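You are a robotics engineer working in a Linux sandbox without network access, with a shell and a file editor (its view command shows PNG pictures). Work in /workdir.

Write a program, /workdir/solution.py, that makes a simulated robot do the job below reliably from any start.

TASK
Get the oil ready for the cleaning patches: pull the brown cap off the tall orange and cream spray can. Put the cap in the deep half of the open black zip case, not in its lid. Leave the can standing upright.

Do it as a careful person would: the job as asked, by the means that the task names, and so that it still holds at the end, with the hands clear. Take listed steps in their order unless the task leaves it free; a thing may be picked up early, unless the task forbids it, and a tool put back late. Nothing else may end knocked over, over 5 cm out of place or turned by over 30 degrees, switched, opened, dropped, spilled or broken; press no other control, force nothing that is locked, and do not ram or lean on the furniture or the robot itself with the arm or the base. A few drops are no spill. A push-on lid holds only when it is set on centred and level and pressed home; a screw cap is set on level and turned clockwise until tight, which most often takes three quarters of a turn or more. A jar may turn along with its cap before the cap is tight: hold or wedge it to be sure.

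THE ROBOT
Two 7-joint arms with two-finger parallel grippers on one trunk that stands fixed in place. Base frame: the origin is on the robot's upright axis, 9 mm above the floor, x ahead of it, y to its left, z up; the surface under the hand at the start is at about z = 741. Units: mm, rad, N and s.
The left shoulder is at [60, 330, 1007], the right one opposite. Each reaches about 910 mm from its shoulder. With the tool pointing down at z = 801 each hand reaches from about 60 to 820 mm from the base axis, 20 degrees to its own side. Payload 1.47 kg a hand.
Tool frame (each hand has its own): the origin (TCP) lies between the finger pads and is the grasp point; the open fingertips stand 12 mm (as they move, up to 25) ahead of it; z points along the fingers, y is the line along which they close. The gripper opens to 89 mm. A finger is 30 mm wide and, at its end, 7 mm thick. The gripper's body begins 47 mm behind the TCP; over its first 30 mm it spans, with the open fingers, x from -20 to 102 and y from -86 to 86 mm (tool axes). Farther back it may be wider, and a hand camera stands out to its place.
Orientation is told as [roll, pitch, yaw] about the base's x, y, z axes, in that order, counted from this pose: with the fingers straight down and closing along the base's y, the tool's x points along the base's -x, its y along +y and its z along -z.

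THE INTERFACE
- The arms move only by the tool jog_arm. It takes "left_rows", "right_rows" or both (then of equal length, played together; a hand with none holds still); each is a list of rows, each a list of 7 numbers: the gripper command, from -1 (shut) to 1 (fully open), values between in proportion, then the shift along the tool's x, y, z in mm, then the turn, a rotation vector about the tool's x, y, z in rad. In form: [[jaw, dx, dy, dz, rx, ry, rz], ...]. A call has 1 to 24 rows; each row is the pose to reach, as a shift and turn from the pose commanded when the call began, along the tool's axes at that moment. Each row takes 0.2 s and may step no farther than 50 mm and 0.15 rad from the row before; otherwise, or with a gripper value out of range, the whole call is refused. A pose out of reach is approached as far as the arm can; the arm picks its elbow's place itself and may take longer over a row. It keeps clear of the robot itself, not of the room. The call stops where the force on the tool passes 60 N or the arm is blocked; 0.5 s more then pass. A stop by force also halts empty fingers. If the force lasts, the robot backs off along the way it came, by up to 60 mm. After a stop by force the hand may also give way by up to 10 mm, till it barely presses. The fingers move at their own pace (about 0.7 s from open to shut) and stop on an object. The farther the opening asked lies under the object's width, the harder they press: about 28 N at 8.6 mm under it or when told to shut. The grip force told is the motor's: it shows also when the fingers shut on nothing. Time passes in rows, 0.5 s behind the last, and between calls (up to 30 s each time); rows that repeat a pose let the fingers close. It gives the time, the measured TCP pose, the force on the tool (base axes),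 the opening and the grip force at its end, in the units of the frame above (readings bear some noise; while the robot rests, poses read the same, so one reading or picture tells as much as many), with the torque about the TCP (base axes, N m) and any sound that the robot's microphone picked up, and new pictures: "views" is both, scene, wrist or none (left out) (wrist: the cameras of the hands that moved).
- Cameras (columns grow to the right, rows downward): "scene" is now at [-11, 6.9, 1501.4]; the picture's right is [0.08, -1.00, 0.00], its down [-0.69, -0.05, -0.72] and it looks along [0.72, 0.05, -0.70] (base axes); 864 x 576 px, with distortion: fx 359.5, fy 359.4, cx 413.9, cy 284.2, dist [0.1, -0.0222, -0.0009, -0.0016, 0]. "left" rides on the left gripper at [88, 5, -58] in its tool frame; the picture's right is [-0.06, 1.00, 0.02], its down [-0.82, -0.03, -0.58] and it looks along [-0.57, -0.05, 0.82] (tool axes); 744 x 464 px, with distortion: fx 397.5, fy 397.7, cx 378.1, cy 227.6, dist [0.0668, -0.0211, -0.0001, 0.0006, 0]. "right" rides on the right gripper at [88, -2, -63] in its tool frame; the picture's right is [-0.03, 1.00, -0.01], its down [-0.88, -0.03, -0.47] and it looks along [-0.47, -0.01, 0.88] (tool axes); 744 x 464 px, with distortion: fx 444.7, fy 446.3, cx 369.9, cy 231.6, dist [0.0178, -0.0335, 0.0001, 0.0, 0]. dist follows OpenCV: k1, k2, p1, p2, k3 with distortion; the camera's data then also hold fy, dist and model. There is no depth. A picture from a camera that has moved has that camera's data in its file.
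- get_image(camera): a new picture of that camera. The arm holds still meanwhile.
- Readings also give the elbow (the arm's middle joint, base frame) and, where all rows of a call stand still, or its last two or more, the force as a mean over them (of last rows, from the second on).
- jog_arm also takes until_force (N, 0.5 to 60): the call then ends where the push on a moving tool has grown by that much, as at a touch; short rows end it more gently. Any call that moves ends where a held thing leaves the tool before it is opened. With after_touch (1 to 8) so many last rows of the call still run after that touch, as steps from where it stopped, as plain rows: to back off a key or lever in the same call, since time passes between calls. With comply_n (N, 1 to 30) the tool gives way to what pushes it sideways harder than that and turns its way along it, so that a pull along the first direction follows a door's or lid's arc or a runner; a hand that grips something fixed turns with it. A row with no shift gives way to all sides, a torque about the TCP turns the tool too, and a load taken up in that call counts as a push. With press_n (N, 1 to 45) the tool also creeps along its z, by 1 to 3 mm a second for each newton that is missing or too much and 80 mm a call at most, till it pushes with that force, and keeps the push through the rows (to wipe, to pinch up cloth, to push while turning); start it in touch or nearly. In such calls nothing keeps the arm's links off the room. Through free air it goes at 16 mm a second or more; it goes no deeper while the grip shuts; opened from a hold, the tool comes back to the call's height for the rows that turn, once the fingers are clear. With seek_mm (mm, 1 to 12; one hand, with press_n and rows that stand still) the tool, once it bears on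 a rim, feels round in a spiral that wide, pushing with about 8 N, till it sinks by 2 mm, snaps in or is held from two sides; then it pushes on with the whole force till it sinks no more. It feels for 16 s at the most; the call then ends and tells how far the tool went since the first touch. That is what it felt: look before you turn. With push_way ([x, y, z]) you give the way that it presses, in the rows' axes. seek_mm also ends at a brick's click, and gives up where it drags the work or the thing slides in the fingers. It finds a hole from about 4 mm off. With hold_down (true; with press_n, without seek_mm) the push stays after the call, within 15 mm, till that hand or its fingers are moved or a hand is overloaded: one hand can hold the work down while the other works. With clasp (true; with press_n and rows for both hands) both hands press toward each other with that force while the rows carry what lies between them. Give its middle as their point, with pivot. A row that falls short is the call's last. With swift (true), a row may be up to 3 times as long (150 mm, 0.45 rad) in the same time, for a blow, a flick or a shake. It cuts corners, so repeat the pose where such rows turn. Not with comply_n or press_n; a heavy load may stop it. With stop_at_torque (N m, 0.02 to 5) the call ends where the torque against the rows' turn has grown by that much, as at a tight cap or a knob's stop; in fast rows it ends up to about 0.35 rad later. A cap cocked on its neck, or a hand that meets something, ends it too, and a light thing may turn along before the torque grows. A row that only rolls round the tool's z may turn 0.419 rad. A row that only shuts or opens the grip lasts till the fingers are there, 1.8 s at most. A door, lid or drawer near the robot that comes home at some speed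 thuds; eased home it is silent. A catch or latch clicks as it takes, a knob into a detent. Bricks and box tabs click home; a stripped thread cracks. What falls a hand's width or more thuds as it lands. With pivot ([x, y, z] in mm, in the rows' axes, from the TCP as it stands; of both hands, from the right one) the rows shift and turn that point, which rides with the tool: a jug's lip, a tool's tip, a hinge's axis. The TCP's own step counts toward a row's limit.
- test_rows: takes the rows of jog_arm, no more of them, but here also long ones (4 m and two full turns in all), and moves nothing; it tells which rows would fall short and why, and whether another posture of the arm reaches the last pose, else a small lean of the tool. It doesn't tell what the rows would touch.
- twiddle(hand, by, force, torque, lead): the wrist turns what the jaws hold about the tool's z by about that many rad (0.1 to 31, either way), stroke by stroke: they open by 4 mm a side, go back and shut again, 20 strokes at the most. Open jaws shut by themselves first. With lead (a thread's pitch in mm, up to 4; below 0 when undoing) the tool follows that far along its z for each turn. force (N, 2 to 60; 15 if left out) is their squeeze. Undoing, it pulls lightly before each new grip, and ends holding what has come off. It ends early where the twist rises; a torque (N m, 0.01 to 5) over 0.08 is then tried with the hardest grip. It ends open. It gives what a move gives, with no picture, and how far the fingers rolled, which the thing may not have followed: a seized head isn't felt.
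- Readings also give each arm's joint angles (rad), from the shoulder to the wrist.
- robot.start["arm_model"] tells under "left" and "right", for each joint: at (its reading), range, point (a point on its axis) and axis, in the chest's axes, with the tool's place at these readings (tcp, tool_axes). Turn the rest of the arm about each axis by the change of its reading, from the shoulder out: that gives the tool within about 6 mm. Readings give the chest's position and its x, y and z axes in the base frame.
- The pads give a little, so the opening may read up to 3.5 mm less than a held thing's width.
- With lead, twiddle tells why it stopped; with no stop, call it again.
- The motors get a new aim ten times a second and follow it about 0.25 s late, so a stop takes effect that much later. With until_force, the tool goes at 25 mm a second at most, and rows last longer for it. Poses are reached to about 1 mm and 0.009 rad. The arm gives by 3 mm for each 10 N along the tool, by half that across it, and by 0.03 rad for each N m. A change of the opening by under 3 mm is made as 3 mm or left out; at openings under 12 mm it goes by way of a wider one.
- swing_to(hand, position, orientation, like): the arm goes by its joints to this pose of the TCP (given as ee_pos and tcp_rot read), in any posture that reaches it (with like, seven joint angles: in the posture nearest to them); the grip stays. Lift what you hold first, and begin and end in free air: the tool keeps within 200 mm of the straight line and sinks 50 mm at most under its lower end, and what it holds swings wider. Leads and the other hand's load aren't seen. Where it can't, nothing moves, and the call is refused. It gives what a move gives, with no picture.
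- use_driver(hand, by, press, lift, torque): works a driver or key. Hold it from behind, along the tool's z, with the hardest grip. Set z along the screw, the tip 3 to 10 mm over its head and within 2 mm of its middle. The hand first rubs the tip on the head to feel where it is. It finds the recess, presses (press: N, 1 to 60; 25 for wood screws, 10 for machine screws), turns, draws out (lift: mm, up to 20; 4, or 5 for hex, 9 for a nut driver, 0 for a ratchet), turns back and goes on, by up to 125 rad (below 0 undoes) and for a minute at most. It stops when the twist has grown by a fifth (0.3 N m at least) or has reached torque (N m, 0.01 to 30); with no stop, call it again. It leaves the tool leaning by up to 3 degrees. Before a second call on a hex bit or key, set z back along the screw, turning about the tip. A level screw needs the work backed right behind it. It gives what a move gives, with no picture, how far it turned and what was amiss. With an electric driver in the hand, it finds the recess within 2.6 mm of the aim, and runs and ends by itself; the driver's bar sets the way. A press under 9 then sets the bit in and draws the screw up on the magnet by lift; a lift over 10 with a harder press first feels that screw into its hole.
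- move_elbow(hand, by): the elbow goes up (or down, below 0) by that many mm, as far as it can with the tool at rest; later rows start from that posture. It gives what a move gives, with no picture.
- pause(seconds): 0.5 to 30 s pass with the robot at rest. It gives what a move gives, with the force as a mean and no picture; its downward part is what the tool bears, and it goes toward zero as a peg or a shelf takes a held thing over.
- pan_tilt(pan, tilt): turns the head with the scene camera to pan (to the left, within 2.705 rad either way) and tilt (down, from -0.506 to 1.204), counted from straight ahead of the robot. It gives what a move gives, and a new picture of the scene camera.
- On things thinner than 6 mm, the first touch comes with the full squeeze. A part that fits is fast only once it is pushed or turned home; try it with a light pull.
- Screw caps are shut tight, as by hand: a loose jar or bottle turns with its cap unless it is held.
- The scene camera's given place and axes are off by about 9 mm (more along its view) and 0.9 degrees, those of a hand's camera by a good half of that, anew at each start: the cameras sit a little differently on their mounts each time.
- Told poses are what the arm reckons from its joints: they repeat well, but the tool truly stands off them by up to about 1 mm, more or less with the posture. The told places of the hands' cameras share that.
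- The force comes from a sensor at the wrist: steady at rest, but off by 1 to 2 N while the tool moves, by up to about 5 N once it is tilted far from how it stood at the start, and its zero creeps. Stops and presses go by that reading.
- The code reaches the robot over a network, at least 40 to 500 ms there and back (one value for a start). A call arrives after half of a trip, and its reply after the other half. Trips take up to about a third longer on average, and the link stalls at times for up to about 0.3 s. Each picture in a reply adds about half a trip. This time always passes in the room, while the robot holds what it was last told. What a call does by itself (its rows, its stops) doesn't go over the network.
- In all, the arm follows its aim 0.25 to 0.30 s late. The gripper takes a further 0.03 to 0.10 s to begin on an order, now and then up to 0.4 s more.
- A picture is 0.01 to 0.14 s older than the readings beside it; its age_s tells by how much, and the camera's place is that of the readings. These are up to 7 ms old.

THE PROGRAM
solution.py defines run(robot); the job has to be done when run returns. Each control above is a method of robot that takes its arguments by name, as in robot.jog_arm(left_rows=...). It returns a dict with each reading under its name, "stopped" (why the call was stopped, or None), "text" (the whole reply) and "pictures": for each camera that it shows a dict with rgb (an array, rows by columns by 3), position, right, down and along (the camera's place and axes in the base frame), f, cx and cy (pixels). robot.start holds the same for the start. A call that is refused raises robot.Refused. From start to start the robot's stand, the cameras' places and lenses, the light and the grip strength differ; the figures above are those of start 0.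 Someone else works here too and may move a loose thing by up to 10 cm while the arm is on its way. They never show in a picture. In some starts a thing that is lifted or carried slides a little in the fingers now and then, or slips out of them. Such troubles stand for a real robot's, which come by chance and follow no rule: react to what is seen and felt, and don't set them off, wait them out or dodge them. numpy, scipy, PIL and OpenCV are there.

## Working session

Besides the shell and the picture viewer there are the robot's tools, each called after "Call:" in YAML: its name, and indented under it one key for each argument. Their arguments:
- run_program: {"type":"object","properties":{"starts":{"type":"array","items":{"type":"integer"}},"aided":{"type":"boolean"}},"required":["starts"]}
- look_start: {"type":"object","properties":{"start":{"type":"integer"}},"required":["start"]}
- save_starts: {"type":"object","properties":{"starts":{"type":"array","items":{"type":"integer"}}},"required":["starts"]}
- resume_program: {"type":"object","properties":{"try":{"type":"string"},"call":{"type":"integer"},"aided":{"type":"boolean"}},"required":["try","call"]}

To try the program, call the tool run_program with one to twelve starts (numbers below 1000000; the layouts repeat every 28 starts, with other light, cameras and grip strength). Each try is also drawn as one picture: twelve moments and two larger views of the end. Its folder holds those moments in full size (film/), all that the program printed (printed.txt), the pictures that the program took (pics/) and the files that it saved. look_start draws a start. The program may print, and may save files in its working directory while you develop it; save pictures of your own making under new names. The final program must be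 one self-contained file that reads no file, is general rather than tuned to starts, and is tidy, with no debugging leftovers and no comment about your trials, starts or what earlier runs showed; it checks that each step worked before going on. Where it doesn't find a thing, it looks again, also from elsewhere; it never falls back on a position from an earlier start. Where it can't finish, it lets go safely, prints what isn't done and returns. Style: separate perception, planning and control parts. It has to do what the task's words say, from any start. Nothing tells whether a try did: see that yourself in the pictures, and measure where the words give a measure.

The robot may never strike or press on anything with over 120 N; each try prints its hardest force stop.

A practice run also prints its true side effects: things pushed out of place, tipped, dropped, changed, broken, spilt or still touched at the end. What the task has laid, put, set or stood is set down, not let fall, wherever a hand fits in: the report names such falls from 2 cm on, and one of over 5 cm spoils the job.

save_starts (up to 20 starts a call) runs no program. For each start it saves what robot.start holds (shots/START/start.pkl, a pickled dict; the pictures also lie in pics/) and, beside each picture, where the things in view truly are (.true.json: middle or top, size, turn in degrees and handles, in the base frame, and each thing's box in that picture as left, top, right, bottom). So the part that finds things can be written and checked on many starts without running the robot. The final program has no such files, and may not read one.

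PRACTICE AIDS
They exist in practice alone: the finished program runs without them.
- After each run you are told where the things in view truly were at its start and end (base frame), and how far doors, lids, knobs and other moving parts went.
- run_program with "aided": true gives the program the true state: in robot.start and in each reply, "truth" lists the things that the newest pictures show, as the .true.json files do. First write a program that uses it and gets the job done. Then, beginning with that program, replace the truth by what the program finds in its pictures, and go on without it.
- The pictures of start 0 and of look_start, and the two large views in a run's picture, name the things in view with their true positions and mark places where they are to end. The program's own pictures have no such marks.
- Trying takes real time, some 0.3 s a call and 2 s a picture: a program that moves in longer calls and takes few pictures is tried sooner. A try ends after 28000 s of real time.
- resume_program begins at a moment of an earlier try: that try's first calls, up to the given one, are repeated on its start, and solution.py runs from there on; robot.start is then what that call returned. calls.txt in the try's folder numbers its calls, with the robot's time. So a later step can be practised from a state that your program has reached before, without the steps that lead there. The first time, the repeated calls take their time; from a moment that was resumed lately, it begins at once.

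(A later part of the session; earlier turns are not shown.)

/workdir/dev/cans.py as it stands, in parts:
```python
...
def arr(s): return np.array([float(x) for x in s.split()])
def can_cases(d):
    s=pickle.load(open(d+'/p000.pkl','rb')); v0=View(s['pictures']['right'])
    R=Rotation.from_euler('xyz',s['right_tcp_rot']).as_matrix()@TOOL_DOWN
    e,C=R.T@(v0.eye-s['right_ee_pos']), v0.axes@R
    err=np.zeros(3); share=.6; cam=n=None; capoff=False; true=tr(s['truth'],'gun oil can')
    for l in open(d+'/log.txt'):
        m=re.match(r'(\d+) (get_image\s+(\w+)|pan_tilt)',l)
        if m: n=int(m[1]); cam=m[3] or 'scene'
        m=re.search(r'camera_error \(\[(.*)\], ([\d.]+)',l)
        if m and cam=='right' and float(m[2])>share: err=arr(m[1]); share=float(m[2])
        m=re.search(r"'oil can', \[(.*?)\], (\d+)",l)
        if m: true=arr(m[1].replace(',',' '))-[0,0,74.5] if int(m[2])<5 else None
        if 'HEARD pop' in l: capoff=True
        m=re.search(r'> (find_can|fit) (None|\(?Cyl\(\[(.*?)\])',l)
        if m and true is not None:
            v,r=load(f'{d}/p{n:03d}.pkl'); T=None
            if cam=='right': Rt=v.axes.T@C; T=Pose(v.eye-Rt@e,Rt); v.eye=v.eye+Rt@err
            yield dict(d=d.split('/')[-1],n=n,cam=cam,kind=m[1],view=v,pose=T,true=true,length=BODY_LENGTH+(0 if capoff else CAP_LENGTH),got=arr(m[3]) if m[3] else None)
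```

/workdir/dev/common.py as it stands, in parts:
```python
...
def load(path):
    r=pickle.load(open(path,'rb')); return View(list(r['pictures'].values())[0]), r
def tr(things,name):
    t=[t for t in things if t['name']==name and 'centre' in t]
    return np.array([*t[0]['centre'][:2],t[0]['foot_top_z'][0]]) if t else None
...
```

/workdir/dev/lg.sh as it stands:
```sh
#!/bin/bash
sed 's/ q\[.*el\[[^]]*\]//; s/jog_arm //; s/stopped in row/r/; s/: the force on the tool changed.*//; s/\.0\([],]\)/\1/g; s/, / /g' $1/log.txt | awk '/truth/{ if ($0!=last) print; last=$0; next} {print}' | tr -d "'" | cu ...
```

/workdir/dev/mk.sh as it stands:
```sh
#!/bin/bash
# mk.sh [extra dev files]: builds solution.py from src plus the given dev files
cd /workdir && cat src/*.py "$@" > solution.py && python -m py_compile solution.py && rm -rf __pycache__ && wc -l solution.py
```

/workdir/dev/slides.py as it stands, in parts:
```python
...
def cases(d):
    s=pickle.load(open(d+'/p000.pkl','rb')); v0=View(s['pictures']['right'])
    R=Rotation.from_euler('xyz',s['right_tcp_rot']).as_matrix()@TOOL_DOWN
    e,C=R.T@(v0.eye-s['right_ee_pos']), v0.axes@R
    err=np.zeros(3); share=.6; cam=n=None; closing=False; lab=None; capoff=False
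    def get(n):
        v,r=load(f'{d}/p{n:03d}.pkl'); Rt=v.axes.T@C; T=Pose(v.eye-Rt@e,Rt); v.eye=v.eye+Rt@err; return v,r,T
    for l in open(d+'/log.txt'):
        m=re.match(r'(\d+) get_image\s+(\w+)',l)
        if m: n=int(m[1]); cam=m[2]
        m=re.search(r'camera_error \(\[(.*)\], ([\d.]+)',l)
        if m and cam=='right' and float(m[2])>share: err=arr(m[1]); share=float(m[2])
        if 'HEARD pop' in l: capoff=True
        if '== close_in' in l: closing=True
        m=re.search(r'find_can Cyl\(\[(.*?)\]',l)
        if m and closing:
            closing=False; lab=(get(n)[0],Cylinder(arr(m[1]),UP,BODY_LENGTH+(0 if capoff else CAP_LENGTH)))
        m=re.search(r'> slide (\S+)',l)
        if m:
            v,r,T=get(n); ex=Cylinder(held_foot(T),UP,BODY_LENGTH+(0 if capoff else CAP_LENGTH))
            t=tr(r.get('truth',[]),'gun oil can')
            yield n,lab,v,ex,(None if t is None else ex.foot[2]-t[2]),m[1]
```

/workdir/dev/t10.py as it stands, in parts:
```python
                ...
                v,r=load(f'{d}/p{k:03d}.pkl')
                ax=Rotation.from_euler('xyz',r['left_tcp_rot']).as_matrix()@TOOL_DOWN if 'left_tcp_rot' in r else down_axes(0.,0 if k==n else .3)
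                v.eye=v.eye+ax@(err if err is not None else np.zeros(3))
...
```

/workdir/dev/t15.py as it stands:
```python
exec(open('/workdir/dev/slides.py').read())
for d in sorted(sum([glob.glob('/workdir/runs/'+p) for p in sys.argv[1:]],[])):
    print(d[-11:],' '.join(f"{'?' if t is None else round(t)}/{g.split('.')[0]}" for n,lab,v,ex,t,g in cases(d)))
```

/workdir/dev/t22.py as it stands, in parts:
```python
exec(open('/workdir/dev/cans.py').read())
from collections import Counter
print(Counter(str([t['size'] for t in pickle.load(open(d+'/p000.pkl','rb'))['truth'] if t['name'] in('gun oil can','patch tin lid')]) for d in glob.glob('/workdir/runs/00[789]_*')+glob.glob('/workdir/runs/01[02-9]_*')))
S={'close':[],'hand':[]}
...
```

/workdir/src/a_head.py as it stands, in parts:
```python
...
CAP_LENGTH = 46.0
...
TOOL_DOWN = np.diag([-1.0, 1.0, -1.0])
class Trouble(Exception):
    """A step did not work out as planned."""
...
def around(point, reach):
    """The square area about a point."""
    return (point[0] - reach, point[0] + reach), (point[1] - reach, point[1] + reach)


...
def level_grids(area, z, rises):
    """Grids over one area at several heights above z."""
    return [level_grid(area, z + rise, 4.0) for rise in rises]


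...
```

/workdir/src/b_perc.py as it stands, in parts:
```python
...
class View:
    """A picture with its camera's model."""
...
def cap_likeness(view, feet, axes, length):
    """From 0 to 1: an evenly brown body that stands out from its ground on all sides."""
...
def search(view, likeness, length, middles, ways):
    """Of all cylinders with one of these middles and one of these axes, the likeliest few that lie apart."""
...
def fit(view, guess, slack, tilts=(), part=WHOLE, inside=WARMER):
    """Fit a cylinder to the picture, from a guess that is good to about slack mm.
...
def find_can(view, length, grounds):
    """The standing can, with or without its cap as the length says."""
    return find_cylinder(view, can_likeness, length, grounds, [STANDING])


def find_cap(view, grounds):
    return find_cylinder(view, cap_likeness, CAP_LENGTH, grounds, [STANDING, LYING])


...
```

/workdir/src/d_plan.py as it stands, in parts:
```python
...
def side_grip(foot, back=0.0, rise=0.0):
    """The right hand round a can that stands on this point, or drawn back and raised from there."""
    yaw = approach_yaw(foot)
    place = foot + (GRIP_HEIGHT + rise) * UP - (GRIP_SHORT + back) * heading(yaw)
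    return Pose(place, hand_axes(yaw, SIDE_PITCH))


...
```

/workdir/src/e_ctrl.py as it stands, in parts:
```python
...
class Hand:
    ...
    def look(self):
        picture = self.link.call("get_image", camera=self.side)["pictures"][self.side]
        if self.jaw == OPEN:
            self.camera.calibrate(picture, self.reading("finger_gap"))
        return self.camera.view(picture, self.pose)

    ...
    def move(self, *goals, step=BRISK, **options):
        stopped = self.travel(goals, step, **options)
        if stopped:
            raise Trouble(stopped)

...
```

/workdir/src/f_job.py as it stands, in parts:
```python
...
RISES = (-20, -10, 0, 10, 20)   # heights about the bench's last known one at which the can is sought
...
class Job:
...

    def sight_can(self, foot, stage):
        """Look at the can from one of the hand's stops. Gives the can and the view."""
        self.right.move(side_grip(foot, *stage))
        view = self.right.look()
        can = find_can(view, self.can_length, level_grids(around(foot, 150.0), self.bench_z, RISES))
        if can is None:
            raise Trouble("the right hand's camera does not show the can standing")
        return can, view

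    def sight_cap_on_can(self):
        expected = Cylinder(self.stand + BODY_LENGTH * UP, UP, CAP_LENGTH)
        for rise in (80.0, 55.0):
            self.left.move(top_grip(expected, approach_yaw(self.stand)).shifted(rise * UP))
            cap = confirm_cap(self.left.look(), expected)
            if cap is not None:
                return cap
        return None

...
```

```bash
cd /workdir && python - <<'EOF'
def sub(f,a,b):
    s=open(f).read(); assert s.count(a)==1,(f,a,s.count(a)); open(f,'w').write(s.replace(a,b))
F='src/f_job.py'
s=open(F).read(); i=s.index('    def sight_can('); j=s.index('    def sight_cap_on_can')
open(F,'w').write(s[:i]+'''    def sight_can(self, foot, stage):
        """Look at the can from one of the hand's stops, else from behind that. Gives the can and the view."""
        grounds = level_grids(around(foot, 150.0), self.bench_z, RISES)
        for back, rise in (stage, np.add(stage, (35.0, 15.0))):
            self.right.move(side_grip(foot, back, rise))
            view = self.right.look()
            can = find_can(view, self.can_length, grounds)
            if can is not None:
                return can, view
        raise Trouble("the right hand's camera does not show the can standing")

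'''+s[j:])
EOF
cat > dev/t23.py <<'EOF'
exec(open('/workdir/dev/cans.py').read())
for d in sorted(glob.glob('/workdir/runs/00[89]_*')+glob.glob('/workdir/runs/01[02-9]_*')):
    s=pickle.load(open(d+'/p000.pkl','rb')); v0=View(s['pictures']['left'])
    R=Rotation.from_euler('xyz',s['left_tcp_rot']).as_matrix()@TOOL_DOWN; C=v0.axes@R
    err=np.zeros(3); share=.6; z=tr(s['truth'],'gun oil can')[2]; tin=tr(s['truth'],'patch tin lid'); cap=None; out=[]; cam=None
    for l in open(d+'/log.txt'):
        m=re.match(r'(\d+) get_image\s+(\w+)',l)
        if m: n=int(m[1]); cam=m[2]
        m=re.search(r'camera_error \(\[(.*)\], ([\d.]+)',l)
        if m and cam=='left' and float(m[2])>share: err=arr(m[1]); share=float(m[2])
        m=re.search(r"'can cap', \[(.*?)\], (\d+)",l)
        if m: cap=arr(m[1].replace(',',' ')); tilt=m[2]
        neg='> find_deep_half' in l
        if neg or '> find_cap' in l:
            v,r=load(f'{d}/p{n:03d}.pkl'); v.eye=v.eye+v.axes.T@C@err
            c=find_cap(v,level_grids(around(tin+[60,0,0] if neg else cap,200. if neg else 130.),z,(0,15,30)))
            sc='' if c is None else f'sh {fit(v,c,3.)[1]:.2f} mk {cap_likeness(v,c.foot[None],c.axis[None],CAP_LENGTH)[0]:.2f} up {int(c.upright)}'
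            if neg and c is not None: out.append(f'FALSE {n} {c.middle-tin} {sc}')
            if not neg: out.append(f'{n} tilt {tilt} {None if c is None else round(np.linalg.norm(c.middle-cap))} {sc}')
    if out: print(d[-11:],' | '.join(out))
EOF
time python dev/t23.py
```

```text
008_start28 36 tilt 0 2 sh 0.88 mk 0.70 up 1
008_start29 39 tilt 0 3 sh 0.87 mk 0.61 up 1
008_start30 36 tilt 0 3 sh 1.00 mk 0.70 up 1
008_start32 35 tilt 0 3 sh 1.00 mk 0.73 up 1
008_start33 36 tilt 0 2 sh 0.93 mk 0.68 up 1
008_start34 36 tilt 0 5 sh 0.99 mk 0.63 up 1
008_start35 35 tilt 0 1 sh 0.94 mk 0.69 up 1
008_start36 37 tilt 0 2 sh 1.00 mk 0.69 up 1
008_start37 36 tilt 0 2 sh 0.93 mk 0.64 up 1
008_start38 38 tilt 0 2 sh 0.87 mk 0.73 up 1
008_start39 36 tilt 0 2 sh 1.00 mk 0.69 up 1
009_start29 67 tilt 0 4 sh 0.85 mk 0.64 up 1 | 138 tilt 0 7 sh 1.00 mk 0.52 up 1 | 140 tilt 0 6 sh 1.00 mk 0.76 up 1 | 155 tilt 0 3 sh 0.87 mk 0.69 up 1
009_start30 112 tilt 0 2 sh 1.00 mk 0.72 up 1 | 126 tilt 0 3 sh 1.00 mk 0.69 up 1
009_start31 66 tilt 0 2 sh 0.99 mk 0.79 up 1
009_start32 106 tilt 12 None  | 108 tilt 12 11 sh 0.86 mk 0.55 up 1 | 110 tilt 12 4 sh 0.69 mk 0.73 up 0 | 124 tilt 0 2 sh 1.00 mk 0.73 up 1
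009_start33 84 tilt 0 2 sh 0.90 mk 0.65 up 1
010_start62 FALSE 78 [-79.9  35.2  15.3] sh 0.67 mk 0.49 up 0 | FALSE 90 [-106.3   38.1    0.8] sh 0.80 mk 0.50 up 1 | FALSE 96 [-104.5   38.5    6.8] sh 0.81 mk 0.50 up 1 | FALSE 102 [-110.    39.8    0.7] sh 0.75 mk 0.51 up 1 | FALSE 108 [-105.9   40.8    2.5] sh 0.84 mk 0.51 up 1 | FALSE 114 [-110.    39.3   -0.6] sh 0.78 mk 0.50 up 1
real	1m41.141s
user	1m40.801s
sys	0m0.136s
```

```bash
cd /workdir; awk 'length>110{print FILENAME": "FNR": "length}' src/*.py; dev/mk.sh dev/wrap.py
```

```text
1167 solution.py
```

Call:
run_program:
  starts: [89,85,91,92,93,94]
  aided: true

```text
start 89: the program ran to its end; ended at 155 s after 107 calls; force stops 0; side effects: none; picture: runs/013_start89/film.png
truly, at the start (base frame, mm): gun oil can middle [889.0, -284.0, 825.0], turned -102.0 degrees; cleaning kit case top [371.0, 194.0, 756.0], turned -92.0 degrees; cleaning patch middle [486.0, -506.0, 748.0], its own corners [[476.0, -471.0, 750.0], [479.0, -542.0, 748.0], [497.0, -541.0, 748.0], [493.0, -470.0, 748.0]], 100% lying open; cleaning patch middle [518.0, -512.0, 748.0], its own corners [[514.0, -475.0, 748.0], [503.0, -546.0, 748.0], [521.0, -549.0, 748.0], [532.0, -478.0, 749.0]], 100% lying open; cleaning patch middle [549.0, -518.0, 748.0], its own corners [[536.0, -484.0, 748.0], [544.0, -555.0, 748.0], [562.0, -552.0, 749.0], [554.0, -482.0, 748.0]], 100% lying open; kit case lid middle [367.0, 36.0, 772.0], turned to 189.6 degrees (shut 0.0, open 200.0); cleaning patch middle [581.0, -525.0, 748.0], its own corners [[573.0, -489.0, 748.0], [570.0, -560.0, 749.0], [588.0, -561.0, 748.0], [591.0, -490.0, 748.0]], 100% lying open; patch tin lid middle [349.0, 178.0, 778.0], turned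 -94.0 degrees; long cotton swab middle [703.0, -560.0, 818.0], turned 34.0 degrees; long cotton swab middle [715.0, -557.0, 817.0], turned -51.0 degrees; lid middle [410.0, 159.0, 768.0], turned 176.0 degrees; patch tin middle [349.0, 178.0, 768.0], turned -94.0 degrees; cleaning kit case middle [371.0, 189.0, 775.0], turned -92.0 degrees; long cotton swab middle [706.0, -576.0, 818.0], turned 128.0 degrees; felt wax dauber middle [611.0, -603.0, 773.0], turned -85.0 degrees; small oil bottle middle [412.0, 196.0, 769.0], turned 176.0 degrees
truly, at the end (base frame, mm): gun oil can middle [890.0, -282.0, 825.0], turned -96.0 degrees; cleaning kit case top [372.0, 193.0, 756.0], turned -93.0 degrees; pull-through cable middle [530.0, 374.0, 826.0]; scope objective lens middle [548.0, 427.0, 819.0], turned to 48.0 degrees (shut 0.0, open 96.0); kit case zip middle [329.0, 279.0, 790.0], slid to 0.0 (shut 0.0, open 92.0); instruction card middle [478.0, 287.0, 782.0], its own corners [[426.0, 342.0, 752.0], [473.0, 212.0, 752.0], [529.0, 232.0, 812.0], [482.0, 362.0, 812.0]], 79% lying open; cleaning patch middle [486.0, -506.0, 748.0], its own corners [[476.0, -471.0, 750.0], [479.0, -542.0, 748.0], [497.0, -541.0, 748.0], [493.0, -470.0, 748.0]], 100% lying open; cleaning patch middle [518.0, -512.0, 748.0], its own corners [[514.0, -475.0, 748.0], [503.0, -546.0, 748.0], [521.0, -549.0, 748.0], [532.0, -478.0, 749.0]], 100% lying open; muzzle guide middle [360.0, 236.0, 767.0], turned -85.0 degrees; cleaning patch middle [549.0, -518.0, 748.0], its own corners [[536.0, -484.0, 748.0], [544.0, -555.0, 748.0], [562.0, -552.0, 749.0], [554.0, -482.0, 748.0]], 100% lying open; gun oil can cap middle [350.0, 184.0, 806.0], turned -103.0 degrees; elevation dial middle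 [653.0, 287.0, 843.0], turned to -0.0 degrees (shut -90.0, open 90.0); pull-through grip middle [377.0, 680.0, 723.0], turned -153.0 degrees; cleaning patch middle [581.0, -525.0, 748.0], its own corners [[573.0, -489.0, 748.0], [570.0, -560.0, 749.0], [588.0, -561.0, 748.0], [591.0, -490.0, 748.0]], 100% lying open; small oil bottle middle [412.0, 196.0, 769.0], turned 176.0 degrees; stock wax tin lid middle [500.0, -661.0, 770.0], turned -96.0 degrees
truly, parts that move: kit case lid turns from 0 (shut) to 200 (open) degrees: 189.6 at the start, 189.6 to 189.6 on the way, 189.6 at the end; scope objective lens turns from 0 (shut) to 96 (open) degrees: 48 at the start, 48 to 48 on the way, 48 at the end; kit case zip slides from 0 (shut) to 92 (open) mm: -0 at the start, -0 to -0 on the way, 0 at the end; elevation dial turns from -90 (shut) to 90 (open) degrees: -0 at the start, -0 to -0 on the way, -0 at the end; rifle trigger turns from 0 (shut) to 10 (open) degrees: -0 at the start, -0 to -0 on the way, -0 at the end; safety catch slides from -4 (shut) to 4 (open) mm: -4 at the start, -4 to -4 on the way, -4 at the end; scope zoom ring turns from 0 (shut) to 90 (open) degrees: 0 at the start, 0 to 0 on the way, 0 at the end; gun oil can button slides from 0 (shut) to 3 (open) mm: -0 at the start, -0 to -0 on the way, -0 at the end
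Done: the cap is in the deep half of the case and the can stands upright in its place.

start 85: the program ran to its end; ended at 158 s after 112 calls; force stops 0; side effects: none; picture: runs/013_start85/film.png
truly, at the start (base frame, mm): gun oil can middle [910.0, -331.0, 819.0], turned -104.0 degrees; cleaning kit case top [410.0, 164.0, 749.0], turned -94.0 degrees; lid middle [448.0, 128.0, 762.0], turned 174.0 degrees; patch tin lid middle [386.0, 148.0, 772.0], turned -96.0 degrees; kit case lid middle [400.0, 6.0, 765.0], turned to 189.6 degrees (shut 0.0, open 200.0); small oil bottle middle [450.0, 164.0, 762.0], turned 174.0 degrees; cleaning kit case middle [409.0, 159.0, 769.0], turned -94.0 degrees; patch tin middle [386.0, 148.0, 761.0], turned -96.0 degrees; rifle trigger middle [589.0, 131.0, 779.0], turned to -0.0 degrees (shut 0.0, open 10.0); air rifle middle [574.0, 211.0, 783.0], turned -65.0 degrees; muzzle guide middle [399.0, 207.0, 761.0], turned -86.0 degrees; safety catch middle [658.0, 115.0, 809.0], slid to -4.0 (shut -4.0, open 4.0); kit case zip middle [370.0, 250.0, 784.0], slid to 0.0 (shut 0.0, open 92.0); instruction card middle [519.0, 253.0, 775.0], its own corners [[470.0, 310.0, 746.0], [512.0, 179.0, 745.0], [568.0, 197.0, 806.0], [527.0, 328.0, 805.0]], 79% lying open; scope zoom ring middle [699.0, 165.0, 828.0], turned to 0.0 degrees (shut 0.0, open 90.0); gun cleaning mat middle [616.0, 103.0, 742.0], its own corners [[353.0, 623.0, 728.0], [602.0, -480.0, 743.0], [973.0, -376.0, 743.0], [623.0, 577.0, 725.0]], 100% lying open
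truly, at the end (base frame, mm): gun oil can middle [909.0, -331.0, 819.0], turned -99.0 degrees; cleaning kit case top [410.0, 163.0, 749.0], turned -95.0 degrees; pull-through cable middle [575.0, 338.0, 819.0]; scope objective lens middle [594.0, 391.0, 812.0], turned to 48.0 degrees (shut 0.0, open 96.0); kit case zip middle [371.0, 250.0, 784.0], slid to 0.0 (shut 0.0, open 92.0); cleaning patch middle [500.0, -539.0, 742.0], its own corners [[491.0, -504.0, 743.0], [492.0, -575.0, 741.0], [510.0, -575.0, 741.0], [509.0, -504.0, 742.0]], 100% lying open; instruction card middle [519.0, 253.0, 775.0], its own corners [[470.0, 310.0, 746.0], [512.0, 179.0, 745.0], [568.0, 197.0, 806.0], [527.0, 328.0, 805.0]], 79% lying open; cleaning patch middle [531.0, -547.0, 742.0], its own corners [[529.0, -510.0, 742.0], [516.0, -580.0, 741.0], [533.0, -583.0, 741.0], [547.0, -514.0, 743.0]], 100% lying open; pull-through grip middle [432.0, 649.0, 716.0], turned -155.0 degrees; muzzle guide middle [400.0, 207.0, 762.0], turned -87.0 degrees; cleaning patch middle [562.0, -554.0, 742.0], its own corners [[550.0, -519.0, 741.0], [557.0, -590.0, 742.0], [574.0, -588.0, 743.0], [568.0, -518.0, 741.0]], 100% lying open; gun oil can cap middle [388.0, 157.0, 799.0], turned -100.0 degrees; stock wax tin lid middle [456.0, -688.0, 764.0], turned -46.0 degrees; cleaning patch middle [594.0, -562.0, 742.0], its own corners [[587.0, -526.0, 741.0], [582.0, -597.0, 743.0], [600.0, -598.0, 742.0], [605.0, -527.0, 741.0]], 100% lying open
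truly, parts that move: kit case lid turns from 0 (shut) to 200 (open) degrees: 189.6 at the start, 189.3 to 189.6 on the way, 189.6 at the end; rifle trigger turns from 0 (shut) to 10 (open) degrees: -0 at the start, -0 to -0 on the way, -0 at the end; safety catch slides from -4 (shut) to 4 (open) mm: -4 at the start, -4 to -4 on the way, -4 at the end; kit case zip slides from 0 (shut) to 92 (open) mm: 0 at the start, 0 to 0 on the way, 0 at the end; scope zoom ring turns from 0 (shut) to 90 (open) degrees: 0 at the start, 0 to 0 on the way, 0 at the end; scope objective lens turns from 0 (shut) to 96 (open) degrees: 48 at the start, 48 to 48 on the way, 48 at the end; eyepiece ring turns from -90 (shut) to 90 (open) degrees: -0 at the start, -0 to -0 on the way, -0 at the end; gun oil can button slides from 0 (shut) to 3 (open) mm: -0 at the start, -0 to -0 on the way, -0 at the end
Done: the cap is in the deep half of the case and the can stands upright in its place.

start 91: the program ran to its end; ended at 184 s after 106 calls; force stops 0; side effects: none; picture: runs/013_start91/film.png
truly, at the start (base frame, mm): gun oil can middle [896.0, -152.0, 824.0], turned -97.0 degrees; cleaning kit case top [334.0, 273.0, 754.0], turned -87.0 degrees; kit case lid middle [345.0, 115.0, 770.0], turned to 189.6 degrees (shut 0.0, open 200.0); patch tin lid middle [313.0, 254.0, 776.0], turned -89.0 degrees; lid middle [376.0, 242.0, 767.0], turned -179.0 degrees; patch tin middle [313.0, 254.0, 766.0], turned -89.0 degrees; cleaning kit case middle [334.0, 268.0, 773.0], turned -87.0 degrees; small oil bottle middle [374.0, 279.0, 767.0], turned -179.0 degrees; rifle trigger middle [516.0, 264.0, 783.0], turned to -0.0 degrees (shut 0.0, open 10.0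); air rifle middle [491.0, 341.0, 787.0], turned -58.0 degrees; safety catch middle [586.0, 258.0, 814.0], slid to -4.0 (shut -4.0, open 4.0); muzzle guide middle [318.0, 314.0, 766.0], turned -79.0 degrees; kit case zip middle [284.0, 353.0, 788.0], slid to -0.0 (shut 0.0, open 92.0); gun cleaning mat middle [546.0, 240.0, 746.0], its own corners [[216.0, 721.0, 733.0], [610.0, -340.0, 748.0], [964.0, -188.0, 748.0], [490.0, 710.0, 730.0]], 100% lying open; instruction card middle [431.0, 376.0, 780.0], its own corners [[374.0, 426.0, 750.0], [434.0, 301.0, 750.0], [487.0, 326.0, 810.0], [428.0, 451.0, 810.0]], 79% lying open; eyepiece ring middle [660.0, 249.0, 837.0], turned to -0.0 degrees (shut -90.0, open 90.0)
truly, at the end (base frame, mm): gun oil can middle [895.0, -151.0, 824.0], turned -97.0 degrees; cleaning kit case top [335.0, 272.0, 754.0], turned -87.0 degrees; pull-through cable middle [475.0, 468.0, 824.0]; scope objective lens middle [487.0, 522.0, 817.0], turned to 48.0 degrees (shut 0.0, open 96.0); instruction card middle [431.0, 376.0, 780.0], its own corners [[374.0, 426.0, 750.0], [434.0, 301.0, 750.0], [487.0, 326.0, 810.0], [428.0, 451.0, 810.0]], 79% lying open; elevation dial middle [605.0, 393.0, 841.0], turned to -0.0 degrees (shut -90.0, open 90.0); kit case zip middle [284.0, 353.0, 788.0], slid to 0.0 (shut 0.0, open 92.0); gun oil can cap middle [316.0, 262.0, 804.0], turned -109.0 degrees; windage dial middle [592.0, 381.0, 798.0], turned to 0.0 degrees (shut -90.0, open 90.0); muzzle guide middle [319.0, 314.0, 766.0], turned -79.0 degrees; cleaning patch middle [517.0, -412.0, 746.0], its own corners [[503.0, -379.0, 748.0], [514.0, -449.0, 746.0], [531.0, -446.0, 746.0], [521.0, -376.0, 746.0]], 100% lying open; small oil bottle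 middle [375.0, 278.0, 767.0], turned -179.0 degrees; scope zoom ring middle [620.0, 313.0, 833.0], turned to 0.0 degrees (shut 0.0, open 90.0); cleaning patch middle [549.0, -415.0, 746.0], its own corners [[542.0, -379.0, 746.0], [538.0, -450.0, 746.0], [556.0, -452.0, 746.0], [560.0, -381.0, 747.0]], 100% lying open; air rifle middle [491.0, 341.0, 787.0], turned -58.0 degrees; cleaning kit case middle [335.0, 268.0, 773.0], turned -87.0 degrees
truly, parts that move: kit case lid turns from 0 (shut) to 200 (open) degrees: 189.6 at the start, 189.6 to 189.6 on the way, 189.6 at the end; rifle trigger turns from 0 (shut) to 10 (open) degrees: -0 at the start, -0 to -0 on the way, -0 at the end; safety catch slides from -4 (shut) to 4 (open) mm: -4 at the start, -4 to -4 on the way, -4 at the end; kit case zip slides from 0 (shut) to 92 (open) mm: -0 at the start, -0 to -0 on the way, 0 at the end; eyepiece ring turns from -90 (shut) to 90 (open) degrees: -0 at the start, -0 to -0 on the way, -0 at the end; scope objective lens turns from 0 (shut) to 96 (open) degrees: 48 at the start, 48 to 48 on the way, 48 at the end; elevation dial turns from -90 (shut) to 90 (open) degrees: -0 at the start, -0 to -0 on the way, -0 at the end; windage dial turns from -90 (shut) to 90 (open) degrees: 0 at the start, 0 to 0 on the way, 0 at the end
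Done: the cap is in the deep half of the case and the can stands upright in its place.

start 92: the program ran to its end; ended at 176 s after 123 calls; force stops 0; side effects: none; picture: runs/013_start92/film.png
truly, at the start (base frame, mm): gun oil can middle [930.0, -255.0, 821.0], turned -94.0 degrees; cleaning kit case top [347.0, 140.0, 751.0], turned -84.0 degrees; air rifle middle [500.0, 217.0, 785.0], turned -55.0 degrees; rifle trigger middle [530.0, 141.0, 780.0], turned to -0.0 degrees (shut 0.0, open 10.0); safety catch middle [600.0, 138.0, 811.0], slid to -4.0 (shut -4.0, open 4.0); lid middle [391.0, 112.0, 764.0], turned -176.0 degrees; small oil bottle middle [387.0, 148.0, 764.0], turned -176.0 degrees; scope zoom ring middle [631.0, 195.0, 830.0], turned to 0.0 degrees (shut 0.0, open 90.0); patch tin lid middle [327.0, 121.0, 774.0], turned -86.0 degrees; cleaning kit case middle [348.0, 136.0, 770.0], turned -84.0 degrees; instruction card middle [439.0, 248.0, 777.0], its own corners [[380.0, 295.0, 748.0], [445.0, 174.0, 747.0], [497.0, 202.0, 807.0], [432.0, 323.0, 807.0]], 79% lying open; eyepiece ring middle [674.0, 134.0, 835.0], turned to -0.0 degrees (shut -90.0, open 90.0); patch tin middle [327.0, 121.0, 763.0], turned -86.0 degrees; elevation dial middle [612.0, 274.0, 838.0], turned to -0.0 degrees (shut -90.0, open 90.0); kit case lid middle [366.0, -17.0, 767.0], turned to 189.6 degrees (shut 0.0, open 200.0); muzzle guide middle [329.0, 181.0, 763.0], turned -76.0 degrees
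truly, at the end (base frame, mm): gun oil can middle [934.0, -254.0, 821.0], turned -94.0 degrees; cleaning kit case top [348.0, 140.0, 751.0], turned -84.0 degrees; scope objective lens middle [487.0, 397.0, 814.0], turned to 48.0 degrees (shut 0.0, open 96.0); pull-through cable middle [478.0, 342.0, 821.0]; instruction card middle [439.0, 248.0, 777.0], its own corners [[380.0, 295.0, 748.0], [446.0, 174.0, 747.0], [497.0, 202.0, 807.0], [432.0, 323.0, 807.0]], 79% lying open; elevation dial middle [612.0, 274.0, 838.0], turned to -0.0 degrees (shut -90.0, open 90.0); kit case zip middle [294.0, 218.0, 785.0], slid to 0.0 (shut 0.0, open 92.0); pull-through grip middle [281.0, 622.0, 718.0], turned -144.0 degrees; cleaning patch middle [565.0, -534.0, 743.0], its own corners [[549.0, -502.0, 745.0], [563.0, -571.0, 743.0], [581.0, -568.0, 743.0], [567.0, -498.0, 744.0]], 100% lying open; cleaning patch middle [597.0, -536.0, 743.0], its own corners [[588.0, -500.0, 743.0], [588.0, -571.0, 743.0], [606.0, -572.0, 743.0], [606.0, -501.0, 745.0]], 100% lying open; stock wax tin lid middle [541.0, -644.0, 766.0], turned -86.0 degrees; muzzle guide middle [330.0, 181.0, 763.0], turned -76.0 degrees
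truly, parts that move: rifle trigger turns from 0 (shut) to 10 (open) degrees: -0 at the start, -0 to -0 on the way, -0 at the end; safety catch slides from -4 (shut) to 4 (open) mm: -4 at the start, -4 to -4 on the way, -4 at the end; scope zoom ring turns from 0 (shut) to 90 (open) degrees: 0 at the start, 0 to 0 on the way, 0 at the end; eyepiece ring turns from -90 (shut) to 90 (open) degrees: -0 at the start, -0 to -0 on the way, 0 at the end; elevation dial turns from -90 (shut) to 90 (open) degrees: -0 at the start, -0 to -0 on the way, -0 at the end; kit case lid turns from 0 (shut) to 200 (open) degrees: 189.6 at the start, 189.5 to 189.6 on the way, 189.6 at the end; scope objective lens turns from 0 (shut) to 96 (open) degrees: 48 at the start, 48 to 48 on the way, 48 at the end; windage dial turns from -90 (shut) to 90 (open) degrees: 0 at the start, 0 to 0 on the way, 0 at the end
The can has slipped in the fingers.
Done: the cap is in the deep half of the case and the can stands upright in its place.

start 93: the program ran to its end; ended at 159 s after 109 calls; force stops 0; side effects: none; picture: runs/013_start93/film.png
truly, at the start (base frame, mm): gun oil can middle [911.0, -215.0, 820.0], turned -98.0 degrees; cleaning kit case top [359.0, 222.0, 750.0], turned -88.0 degrees; kit case lid middle [366.0, 65.0, 766.0], turned to 189.6 degrees (shut 0.0, open 200.0); patch tin lid middle [337.0, 205.0, 772.0], turned -90.0 degrees; lid middle [400.0, 191.0, 763.0], turned -180.0 degrees; cleaning kit case middle [359.0, 218.0, 769.0], turned -88.0 degrees; patch tin middle [337.0, 205.0, 762.0], turned -90.0 degrees; small oil bottle middle [399.0, 228.0, 763.0], turned -180.0 degrees; rifle trigger middle [541.0, 209.0, 779.0],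 turned to -0.0 degrees (shut 0.0, open 10.0); muzzle guide middle [344.0, 264.0, 762.0], turned -80.0 degrees; air rifle middle [517.0, 288.0, 783.0], turned -59.0 degrees; safety catch middle [610.0, 202.0, 810.0], slid to -4.0 (shut -4.0, open 4.0); kit case zip middle [310.0, 304.0, 784.0], slid to -0.0 (shut 0.0, open 92.0); instruction card middle [458.0, 324.0, 776.0], its own corners [[403.0, 375.0, 746.0], [459.0, 249.0, 746.0], [513.0, 273.0, 806.0], [457.0, 399.0, 806.0]], 79% lying open; scope zoom ring middle [646.0, 256.0, 829.0], turned to 0.0 degrees (shut 0.0, open 90.0); eyepiece ring middle [684.0, 192.0, 833.0], turned to -0.0 degrees (shut -90.0, open 90.0)
truly, at the end (base frame, mm): gun oil can middle [911.0, -214.0, 820.0], turned -92.0 degrees; cleaning kit case top [360.0, 222.0, 750.0], turned -89.0 degrees; pull-through cable middle [504.0, 414.0, 820.0]; scope objective lens middle [517.0, 468.0, 813.0], turned to 48.0 degrees (shut 0.0, open 96.0); instruction card middle [458.0, 324.0, 776.0], its own corners [[403.0, 375.0, 746.0], [459.0, 249.0, 746.0], [513.0, 273.0, 806.0], [457.0, 399.0, 806.0]], 79% lying open; kit case zip middle [311.0, 304.0, 784.0], slid to 0.0 (shut 0.0, open 92.0); elevation dial middle [632.0, 336.0, 837.0], turned to -0.0 degrees (shut -90.0, open 90.0); stock wax tin lid middle [492.0, -575.0, 764.0], turned -80.0 degrees; cleaning patch middle [526.0, -466.0, 742.0], its own corners [[512.0, -432.0, 744.0], [522.0, -503.0, 742.0], [539.0, -501.0, 742.0], [530.0, -430.0, 742.0]], 100% lying open; gun oil can cap middle [340.0, 212.0, 800.0], turned -100.0 degrees; muzzle guide middle [345.0, 264.0, 762.0], turned -80.0 degrees; stock wax tin middle [492.0, -575.0, 754.0], turned -80.0 degrees; cleaning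 patch middle [558.0, -470.0, 742.0], its own corners [[551.0, -434.0, 742.0], [546.0, -505.0, 742.0], [564.0, -507.0, 742.0], [569.0, -436.0, 743.0]], 100% lying open; small oil bottle middle [400.0, 227.0, 763.0], turned -179.0 degrees; cleaning kit case middle [360.0, 218.0, 769.0], turned -89.0 degrees; cleaning patch middle [589.0, -474.0, 742.0], its own corners [[573.0, -441.0, 742.0], [587.0, -511.0, 742.0], [605.0, -507.0, 744.0], [591.0, -437.0, 742.0]], 100% lying open
truly, parts that move: kit case lid turns from 0 (shut) to 200 (open) degrees: 189.6 at the start, 189.5 to 189.6 on the way, 189.6 at the end; rifle trigger turns from 0 (shut) to 10 (open) degrees: -0 at the start, -0 to -0 on the way, -0 at the end; safety catch slides from -4 (shut) to 4 (open) mm: -4 at the start, -4 to -4 on the way, -4 at the end; kit case zip slides from 0 (shut) to 92 (open) mm: -0 at the start, -0 to -0 on the way, 0 at the end; scope zoom ring turns from 0 (shut) to 90 (open) degrees: 0 at the start, 0 to 0 on the way, 0 at the end; eyepiece ring turns from -90 (shut) to 90 (open) degrees: -0 at the start, -0 to -0 on the way, -0 at the end; scope objective lens turns from 0 (shut) to 96 (open) degrees: 48 at the start, 48 to 48 on the way, 48 at the end; elevation dial turns from -90 (shut) to 90 (open) degrees: -0 at the start, -0 to -0 on the way, -0 at the end
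Done: the cap is in the deep half of the case and the can stands upright in its place.

start 94: the program ran to its end; ended at 260 s after 189 calls; force stops 0; side effects: oil can tipped; oil can was pushed out of place; magazine was pushed out of place; picture: runs/013_start94/film.png
truly, at the start (base frame, mm): gun oil can middle [896.0, -185.0, 831.0], turned -96.0 degrees; cleaning kit case top [330.0, 233.0, 761.0], turned -86.0 degrees; air rifle middle [486.0, 304.0, 795.0], turned -57.0 degrees; rifle trigger middle [512.0, 227.0, 791.0], turned to -0.0 degrees (shut 0.0, open 10.0); safety catch middle [582.0, 221.0, 822.0], slid to -4.0 (shut -4.0, open 4.0); lid middle [372.0, 204.0, 774.0], turned -178.0 degrees; small oil bottle middle [370.0, 240.0, 774.0], turned -178.0 degrees; patch tin lid middle [309.0, 215.0, 784.0], turned -88.0 degrees; scope zoom ring middle [616.0, 277.0, 841.0], turned to 0.0 degrees (shut 0.0, open 90.0); cleaning kit case middle [330.0, 229.0, 781.0], turned -86.0 degrees; kit case lid middle [342.0, 76.0, 777.0], turned to 189.6 degrees (shut 0.0, open 200.0); instruction card middle [425.0, 338.0, 788.0], its own corners [[369.0, 387.0, 758.0], [429.0, 263.0, 758.0], [482.0, 289.0, 818.0], [422.0, 413.0, 817.0]], 79% lying open; patch tin middle [309.0, 215.0, 773.0], turned -88.0 degrees; eyepiece ring middle [656.0, 214.0, 845.0], turned to -0.0 degrees (shut -90.0, open 90.0); muzzle guide middle [313.0, 275.0, 773.0], turned -78.0 degrees; elevation dial middle [599.0, 357.0, 848.0], turned to -0.0 degrees (shut -90.0, open 90.0)
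truly, at the end (base frame, mm): gun oil can middle [1016.0, -225.0, 781.0], turned -99.0 degrees; cleaning kit case top [331.0, 234.0, 761.0], turned -86.0 degrees; kit case lid middle [343.0, 76.0, 777.0], turned to 189.6 degrees (shut 0.0, open 200.0); pull-through cable middle [468.0, 430.0, 832.0]; scope objective lens middle [480.0, 485.0, 824.0], turned to 48.0 degrees (shut 0.0, open 96.0); gun oil can cap middle [307.0, 221.0, 811.0], turned -102.0 degrees; patch tin lid middle [310.0, 215.0, 784.0], turned -88.0 degrees; lid middle [373.0, 204.0, 775.0], turned -177.0 degrees; patch tin middle [310.0, 215.0, 773.0], turned -88.0 degrees; instruction card middle [425.0, 338.0, 788.0], its own corners [[369.0, 387.0, 758.0], [429.0, 263.0, 758.0], [482.0, 289.0, 818.0], [422.0, 413.0, 817.0]], 79% lying open; elevation dial middle [600.0, 357.0, 848.0], turned to -0.0 degrees (shut -90.0, open 90.0); cleaning kit case middle [331.0, 229.0, 781.0], turned -86.0 degrees; kit case zip middle [280.0, 314.0, 796.0], slid to 0.0 (shut 0.0, open 92.0); small oil bottle middle [371.0, 240.0, 775.0], turned -177.0 degrees; muzzle guide middle [314.0, 275.0, 774.0], turned -78.0 degrees; scope zoom ring middle [616.0, 277.0, 841.0], turned to 0.0 degrees (shut 0.0, open 90.0)
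truly, parts that move: rifle trigger turns from 0 (shut) to 10 (open) degrees: -0 at the start, -0 to -0 on the way, -0 at the end; safety catch slides from -4 (shut) to 4 (open) mm: -4 at the start, -4 to -4 on the way, -4 at the end; scope zoom ring turns from 0 (shut) to 90 (open) degrees: 0 at the start, 0 to 0 on the way, 0 at the end; kit case lid turns from 0 (shut) to 200 (open) degrees: 189.6 at the start, 189.6 to 189.6 on the way, 189.6 at the end; eyepiece ring turns from -90 (shut) to 90 (open) degrees: -0 at the start, -0 to -0 on the way, -0 at the end; elevation dial turns from -90 (shut) to 90 (open) degrees: -0 at the start, -0 to -0 on the way, -0 at the end; scope objective lens turns from 0 (shut) to 96 (open) degrees: 48 at the start, 48 to 48 on the way, 48 at the end; windage dial turns from -90 (shut) to 90 (open) degrees: 0 at the start, 0 to 0 on the way, 0 at the end
The can has slipped in the fingers.
The can has slipped in the fingers.
The can has slipped in the fingers.
The can has slipped in the fingers.
The can has slipped in the fingers.
Trouble: the right hand's camera does not show the can standing
Trouble: the right hand fell short of its goal
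Trouble: the right hand fell short of its goal
Trouble: the right hand fell short of its goal
Trouble: the right hand fell short of its goal
Trouble: the right hand fell short of its goal
Trouble: the right hand fell short of its goal
Trouble: the right hand fell short of its goal
Trouble: the right hand fell short of its goal
Trouble: the right hand fell short of its goal
Trouble while letting go: the right hand fell short of its goal
Not done: leave the uncapped can upright in its place.
```

```bash
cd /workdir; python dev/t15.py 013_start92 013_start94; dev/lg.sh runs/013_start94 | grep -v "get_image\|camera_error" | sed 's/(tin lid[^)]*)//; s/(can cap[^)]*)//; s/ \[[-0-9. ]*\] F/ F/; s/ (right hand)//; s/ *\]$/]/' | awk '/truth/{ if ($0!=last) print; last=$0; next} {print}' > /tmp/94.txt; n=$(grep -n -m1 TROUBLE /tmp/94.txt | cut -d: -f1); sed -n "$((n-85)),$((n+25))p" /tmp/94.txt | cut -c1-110
```

```text
013_start92 32/34 32/34 -1/-2 -1/-1 -1/-2 -1/-1 3/4 3/4 3/4 2/4 3/4 6/5 6/6 6/6 5/6 5/6 6/6 5/6 5/6 5/5 8/8 8/8 8/8 8/9 8/8 8/8 9/9 8/9 8/9 8/8 8/9 11/11 10/11 11/11
013_start94 32/32 32/31 23/21 22/22 22/21 23/21 23/22 23/22 53/48 53/49 53/49 47/42 97/92 96/92 5/0 5/-1 4/-1 4/-1 5/0 4/-1 5/-1 4/0 4/-1 4/-1 3/0 4/-1 4/-1 4/-1 4/-1 4/-1 4/-1 4/-1 5/-1 5/-1 5/-1 5/0 4/0 5/-1 5/-1 5/-1
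127 L t186.1 [423.3 -159.8 977.8] F[0.2 -0.1 -0.5] gap 49.6 19.7 
== stow_cap
128 L t190.2 [294.1 215.9 914.1] F[-0.1 -0.1 -0.2] gap 44.8 26.5 
     > find_tin [307.6 215.  785.4] 0.1s
130 L t191.6 [309.4 220.9 857.8] F[0.1 -0.2 -0.2] gap 44.8 25.6 
131 L t194.7 [307.9 221.1 829.5] F[0.2 0 -0.2] gap 44.8 25.6 
132 L t197.9 [308.4 221.7 818.9] F[-0.1 0.1 0.5] gap 44.8 25.6 STOP r 13 (left hand)
133 L t199.4 [308.4 221.7 818.8] F[0 0.1 -0.1] gap 64.1 0.0 
134 L t200.8 [307.4 221 917.3] F[0 0.2 -0.2] gap 64.1 0.1 
     > confirm_cap Cyl([308.1 221.1 790.3],[  0   0 100]) 0.1s
== take_can
136 L t204.5 [391.5 480 1090.2] F[0 0.1 -0.1] gap 64.1 0.1 
137 L t205.7 [391.5 479.9 1090.1] F[0 0.1 -0.2] gap 88.8 0.0 
== move_can
138 R t207.4 [419.7 -167.3 905] F[0.7 -0.1 -1.7] gap 52.1 27.5 
        truth [(oil can [422 -162 881] 0)]
        truth [(oil can [422 -162 880] 0)]
     > slide -1.00 0.0s
140 R t208.8 [454.1 -176.5 904] F[0.4 0.3 -0.9] gap 52.1 27.3 
        truth [(oil can [457 -171 880] 0)]
     > slide -1.00 0.0s
142 R t210.2 [488.3 -185.7 904.9] F[0.7 -0.5 -1.2] gap 52.1 28.0 
        truth [(oil can [492 -181 880] 0)]
     > slide -1.00 0.0s
144 R t211.6 [520.6 -193.9 905] F[0.8 0 -1] gap 52.1 27.6 
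        truth [(oil can [524 -189 880] 0)]
        truth [(oil can [524 -190 880] 0)]
     > slide -1.00 0.0s
146 R t213.0 [556.2 -201.7 903.8] F[1 0.4 -0.9] gap 52.1 28.0 
        truth [(oil can [561 -198 879] 0)]
        truth [(oil can [560 -198 879] 0)]
     > slide -1.00 0.0s
148 R t214.4 [589.2 -211.5 904.9] F[1 -0.2 -0.7] gap 52.1 28.3 
        truth [(oil can [594 -208 880] 1)]
     > slide -1.00 0.0s
150 R t215.8 [622.8 -220.3 905] F[0.8 -0.1 -0.9] gap 52.1 27.9 
        truth [(oil can [628 -217 880] 0)]
     > slide -1.00 0.0s
152 R t217.3 [658.2 -228.9 904.4] F[1.5 0.2 -1.2] gap 52.1 27.7 
        truth [(oil can [663 -226 879] 0)]
     > slide -1.00 0.0s
154 R t218.9 [696 -221.7 905.3] F[0.9 -0.2 -1.1] gap 52.1 28.1 
        truth [(oil can [702 -220 880] 0)]
        truth [(oil can [702 -219 880] 0)]
     > slide -1.00 0.0s
156 R t220.5 [734.5 -212 905] F[1.4 0.4 -1.2] gap 52.1 27.8 
        truth [(oil can [740 -212 879] 1)]
     > slide -1.00 0.0s
158 R t222.1 [773.6 -205.9 904.7] F[1.1 0.2 -1.2] gap 52.1 27.9 
        truth [(oil can [780 -206 879] 1)]
        truth [(oil can [779 -206 879] 1)]
     > slide 0.00 0.0s
160 R t223.7 [812.6 -199 904.4] F[1.4 0.1 -0.8] gap 52.1 28.3 
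        truth [(oil can [819 -199 879] 0)]
        truth [(oil can [818 -198 879] 0)]
     > slide 0.00 0.0s
162 R t225.5 [850.6 -192.3 904.4] F[0.9 0.5 -1] gap 52.1 28.2 
        truth [(oil can [857 -192 879] 0)]
     > slide -1.00 0.0s
164 R t227.2 [890.7 -185.4 905.3] F[1.1 0.2 -1.1] gap 52.1 28.0 
        truth [(oil can [897 -185 880] 0)]
     > slide -1.00 0.0s
== stand_can
166 R t231.2 [891.7 -185.4 870.3] F[1.8 0.4 0.7] gap 52.1 27.6 STOP r 15
        truth [(oil can [898 -185 845] 0)]
167 R t232.5 [891.3 -185.8 870] F[2.2 -0.7 3.4] gap 52.1 27.7 STOP r 4
        truth [(oil can [897 -185 845] 0)]
     > slide -1.00 0.0s
== release_can
169 R t234.4 [890.9 -185.5 869.7] F[1.5 0.2 1.1] gap 64.7 0.1 
        truth [(oil can [1016 -225 781] 92)]
170 R t235.6 [890.9 -185.6 869.7] F[1.6 0.1 0.9] gap 88.8 0.0 
171 R t237.5 [833.7 -195.7 907.2] F[1.3 0.2 0.7] gap 88.8 0.0 
172 R t238.5 [776.6 -205.1 904.5] F[1.4 0 1.2] gap 88.8 0.1 
     > find_can None 0.5s
174 R t240.0 [743.5 -211.4 919.5] F[1.8 -0.3 1.2] gap 88.8 0.1 
     > find_can None 0.5s
== clear_hands
176 R t244.0 [349.2 -398.9 1079.7] F[0.6 -0.1 0.4] gap 88.8 0.0 
== take_can
177 pan_tilt  
     > find_can Cyl([323.5 227.4 760.5],[  0   0 100]) 0.4s
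178 R t249.0 [302 0.4 946.3] F[0.2 -0.4 0.1] gap 88.8 0.0 
     > find_can None 1.7s
180 R t251.8 [302 -13.3 952] F[0.7 -0.6 0.2] gap 88.8 0.1 
!! TROUBLE the right hand fell short of its goal
== clear_hands
181 R t252.6 [303.4 -15.9 954.4] F[0.3 -0.3 0.1] gap 88.8 0.1 
!! TROUBLE the right hand fell short of its goal
== clear_hands
182 R t253.5 [303.1 -18.9 955.2] F[0.6 -0.2 0.1] gap 88.8 0.0 
!! TROUBLE the right hand fell short of its goal
== clear_hands
183 R t254.3 [304.5 -22.2 957.6] F[0.3 -0.1 0.1] gap 88.8 0.1 
!! TROUBLE the right hand fell short of its goal
== clear_hands
184 R t255.2 [304.5 -25 959.3] F[0.3 0.1 0] gap 88.8 0.0 
!! TROUBLE the right hand fell short of its goal
== clear_hands
185 R t256.0 [304.8 -27.3 961.4] F[0.3 -0.2 0.2] gap 88.8 0.0 
!! TROUBLE the right hand fell short of its goal
== clear_hands
186 R t256.9 [305 -29.6 962.8] F[0.6 -0.3 0.1] gap 88.8 0.1 
!! TROUBLE the right hand fell short of its goal
== clear_hands
187 R t257.7 [306.1 -33 964.8] F[0.2 -0.2 0.5] gap 88.8 0.0 
!! TROUBLE the right hand fell short of its goal
== clear_hands
188 R t258.7 [303.8 -39.2 970.6] F[0.5 -0.4 0.2] gap 88.8 0.3 
!! TROUBLE the right hand fell short of its goal
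== let_go
```

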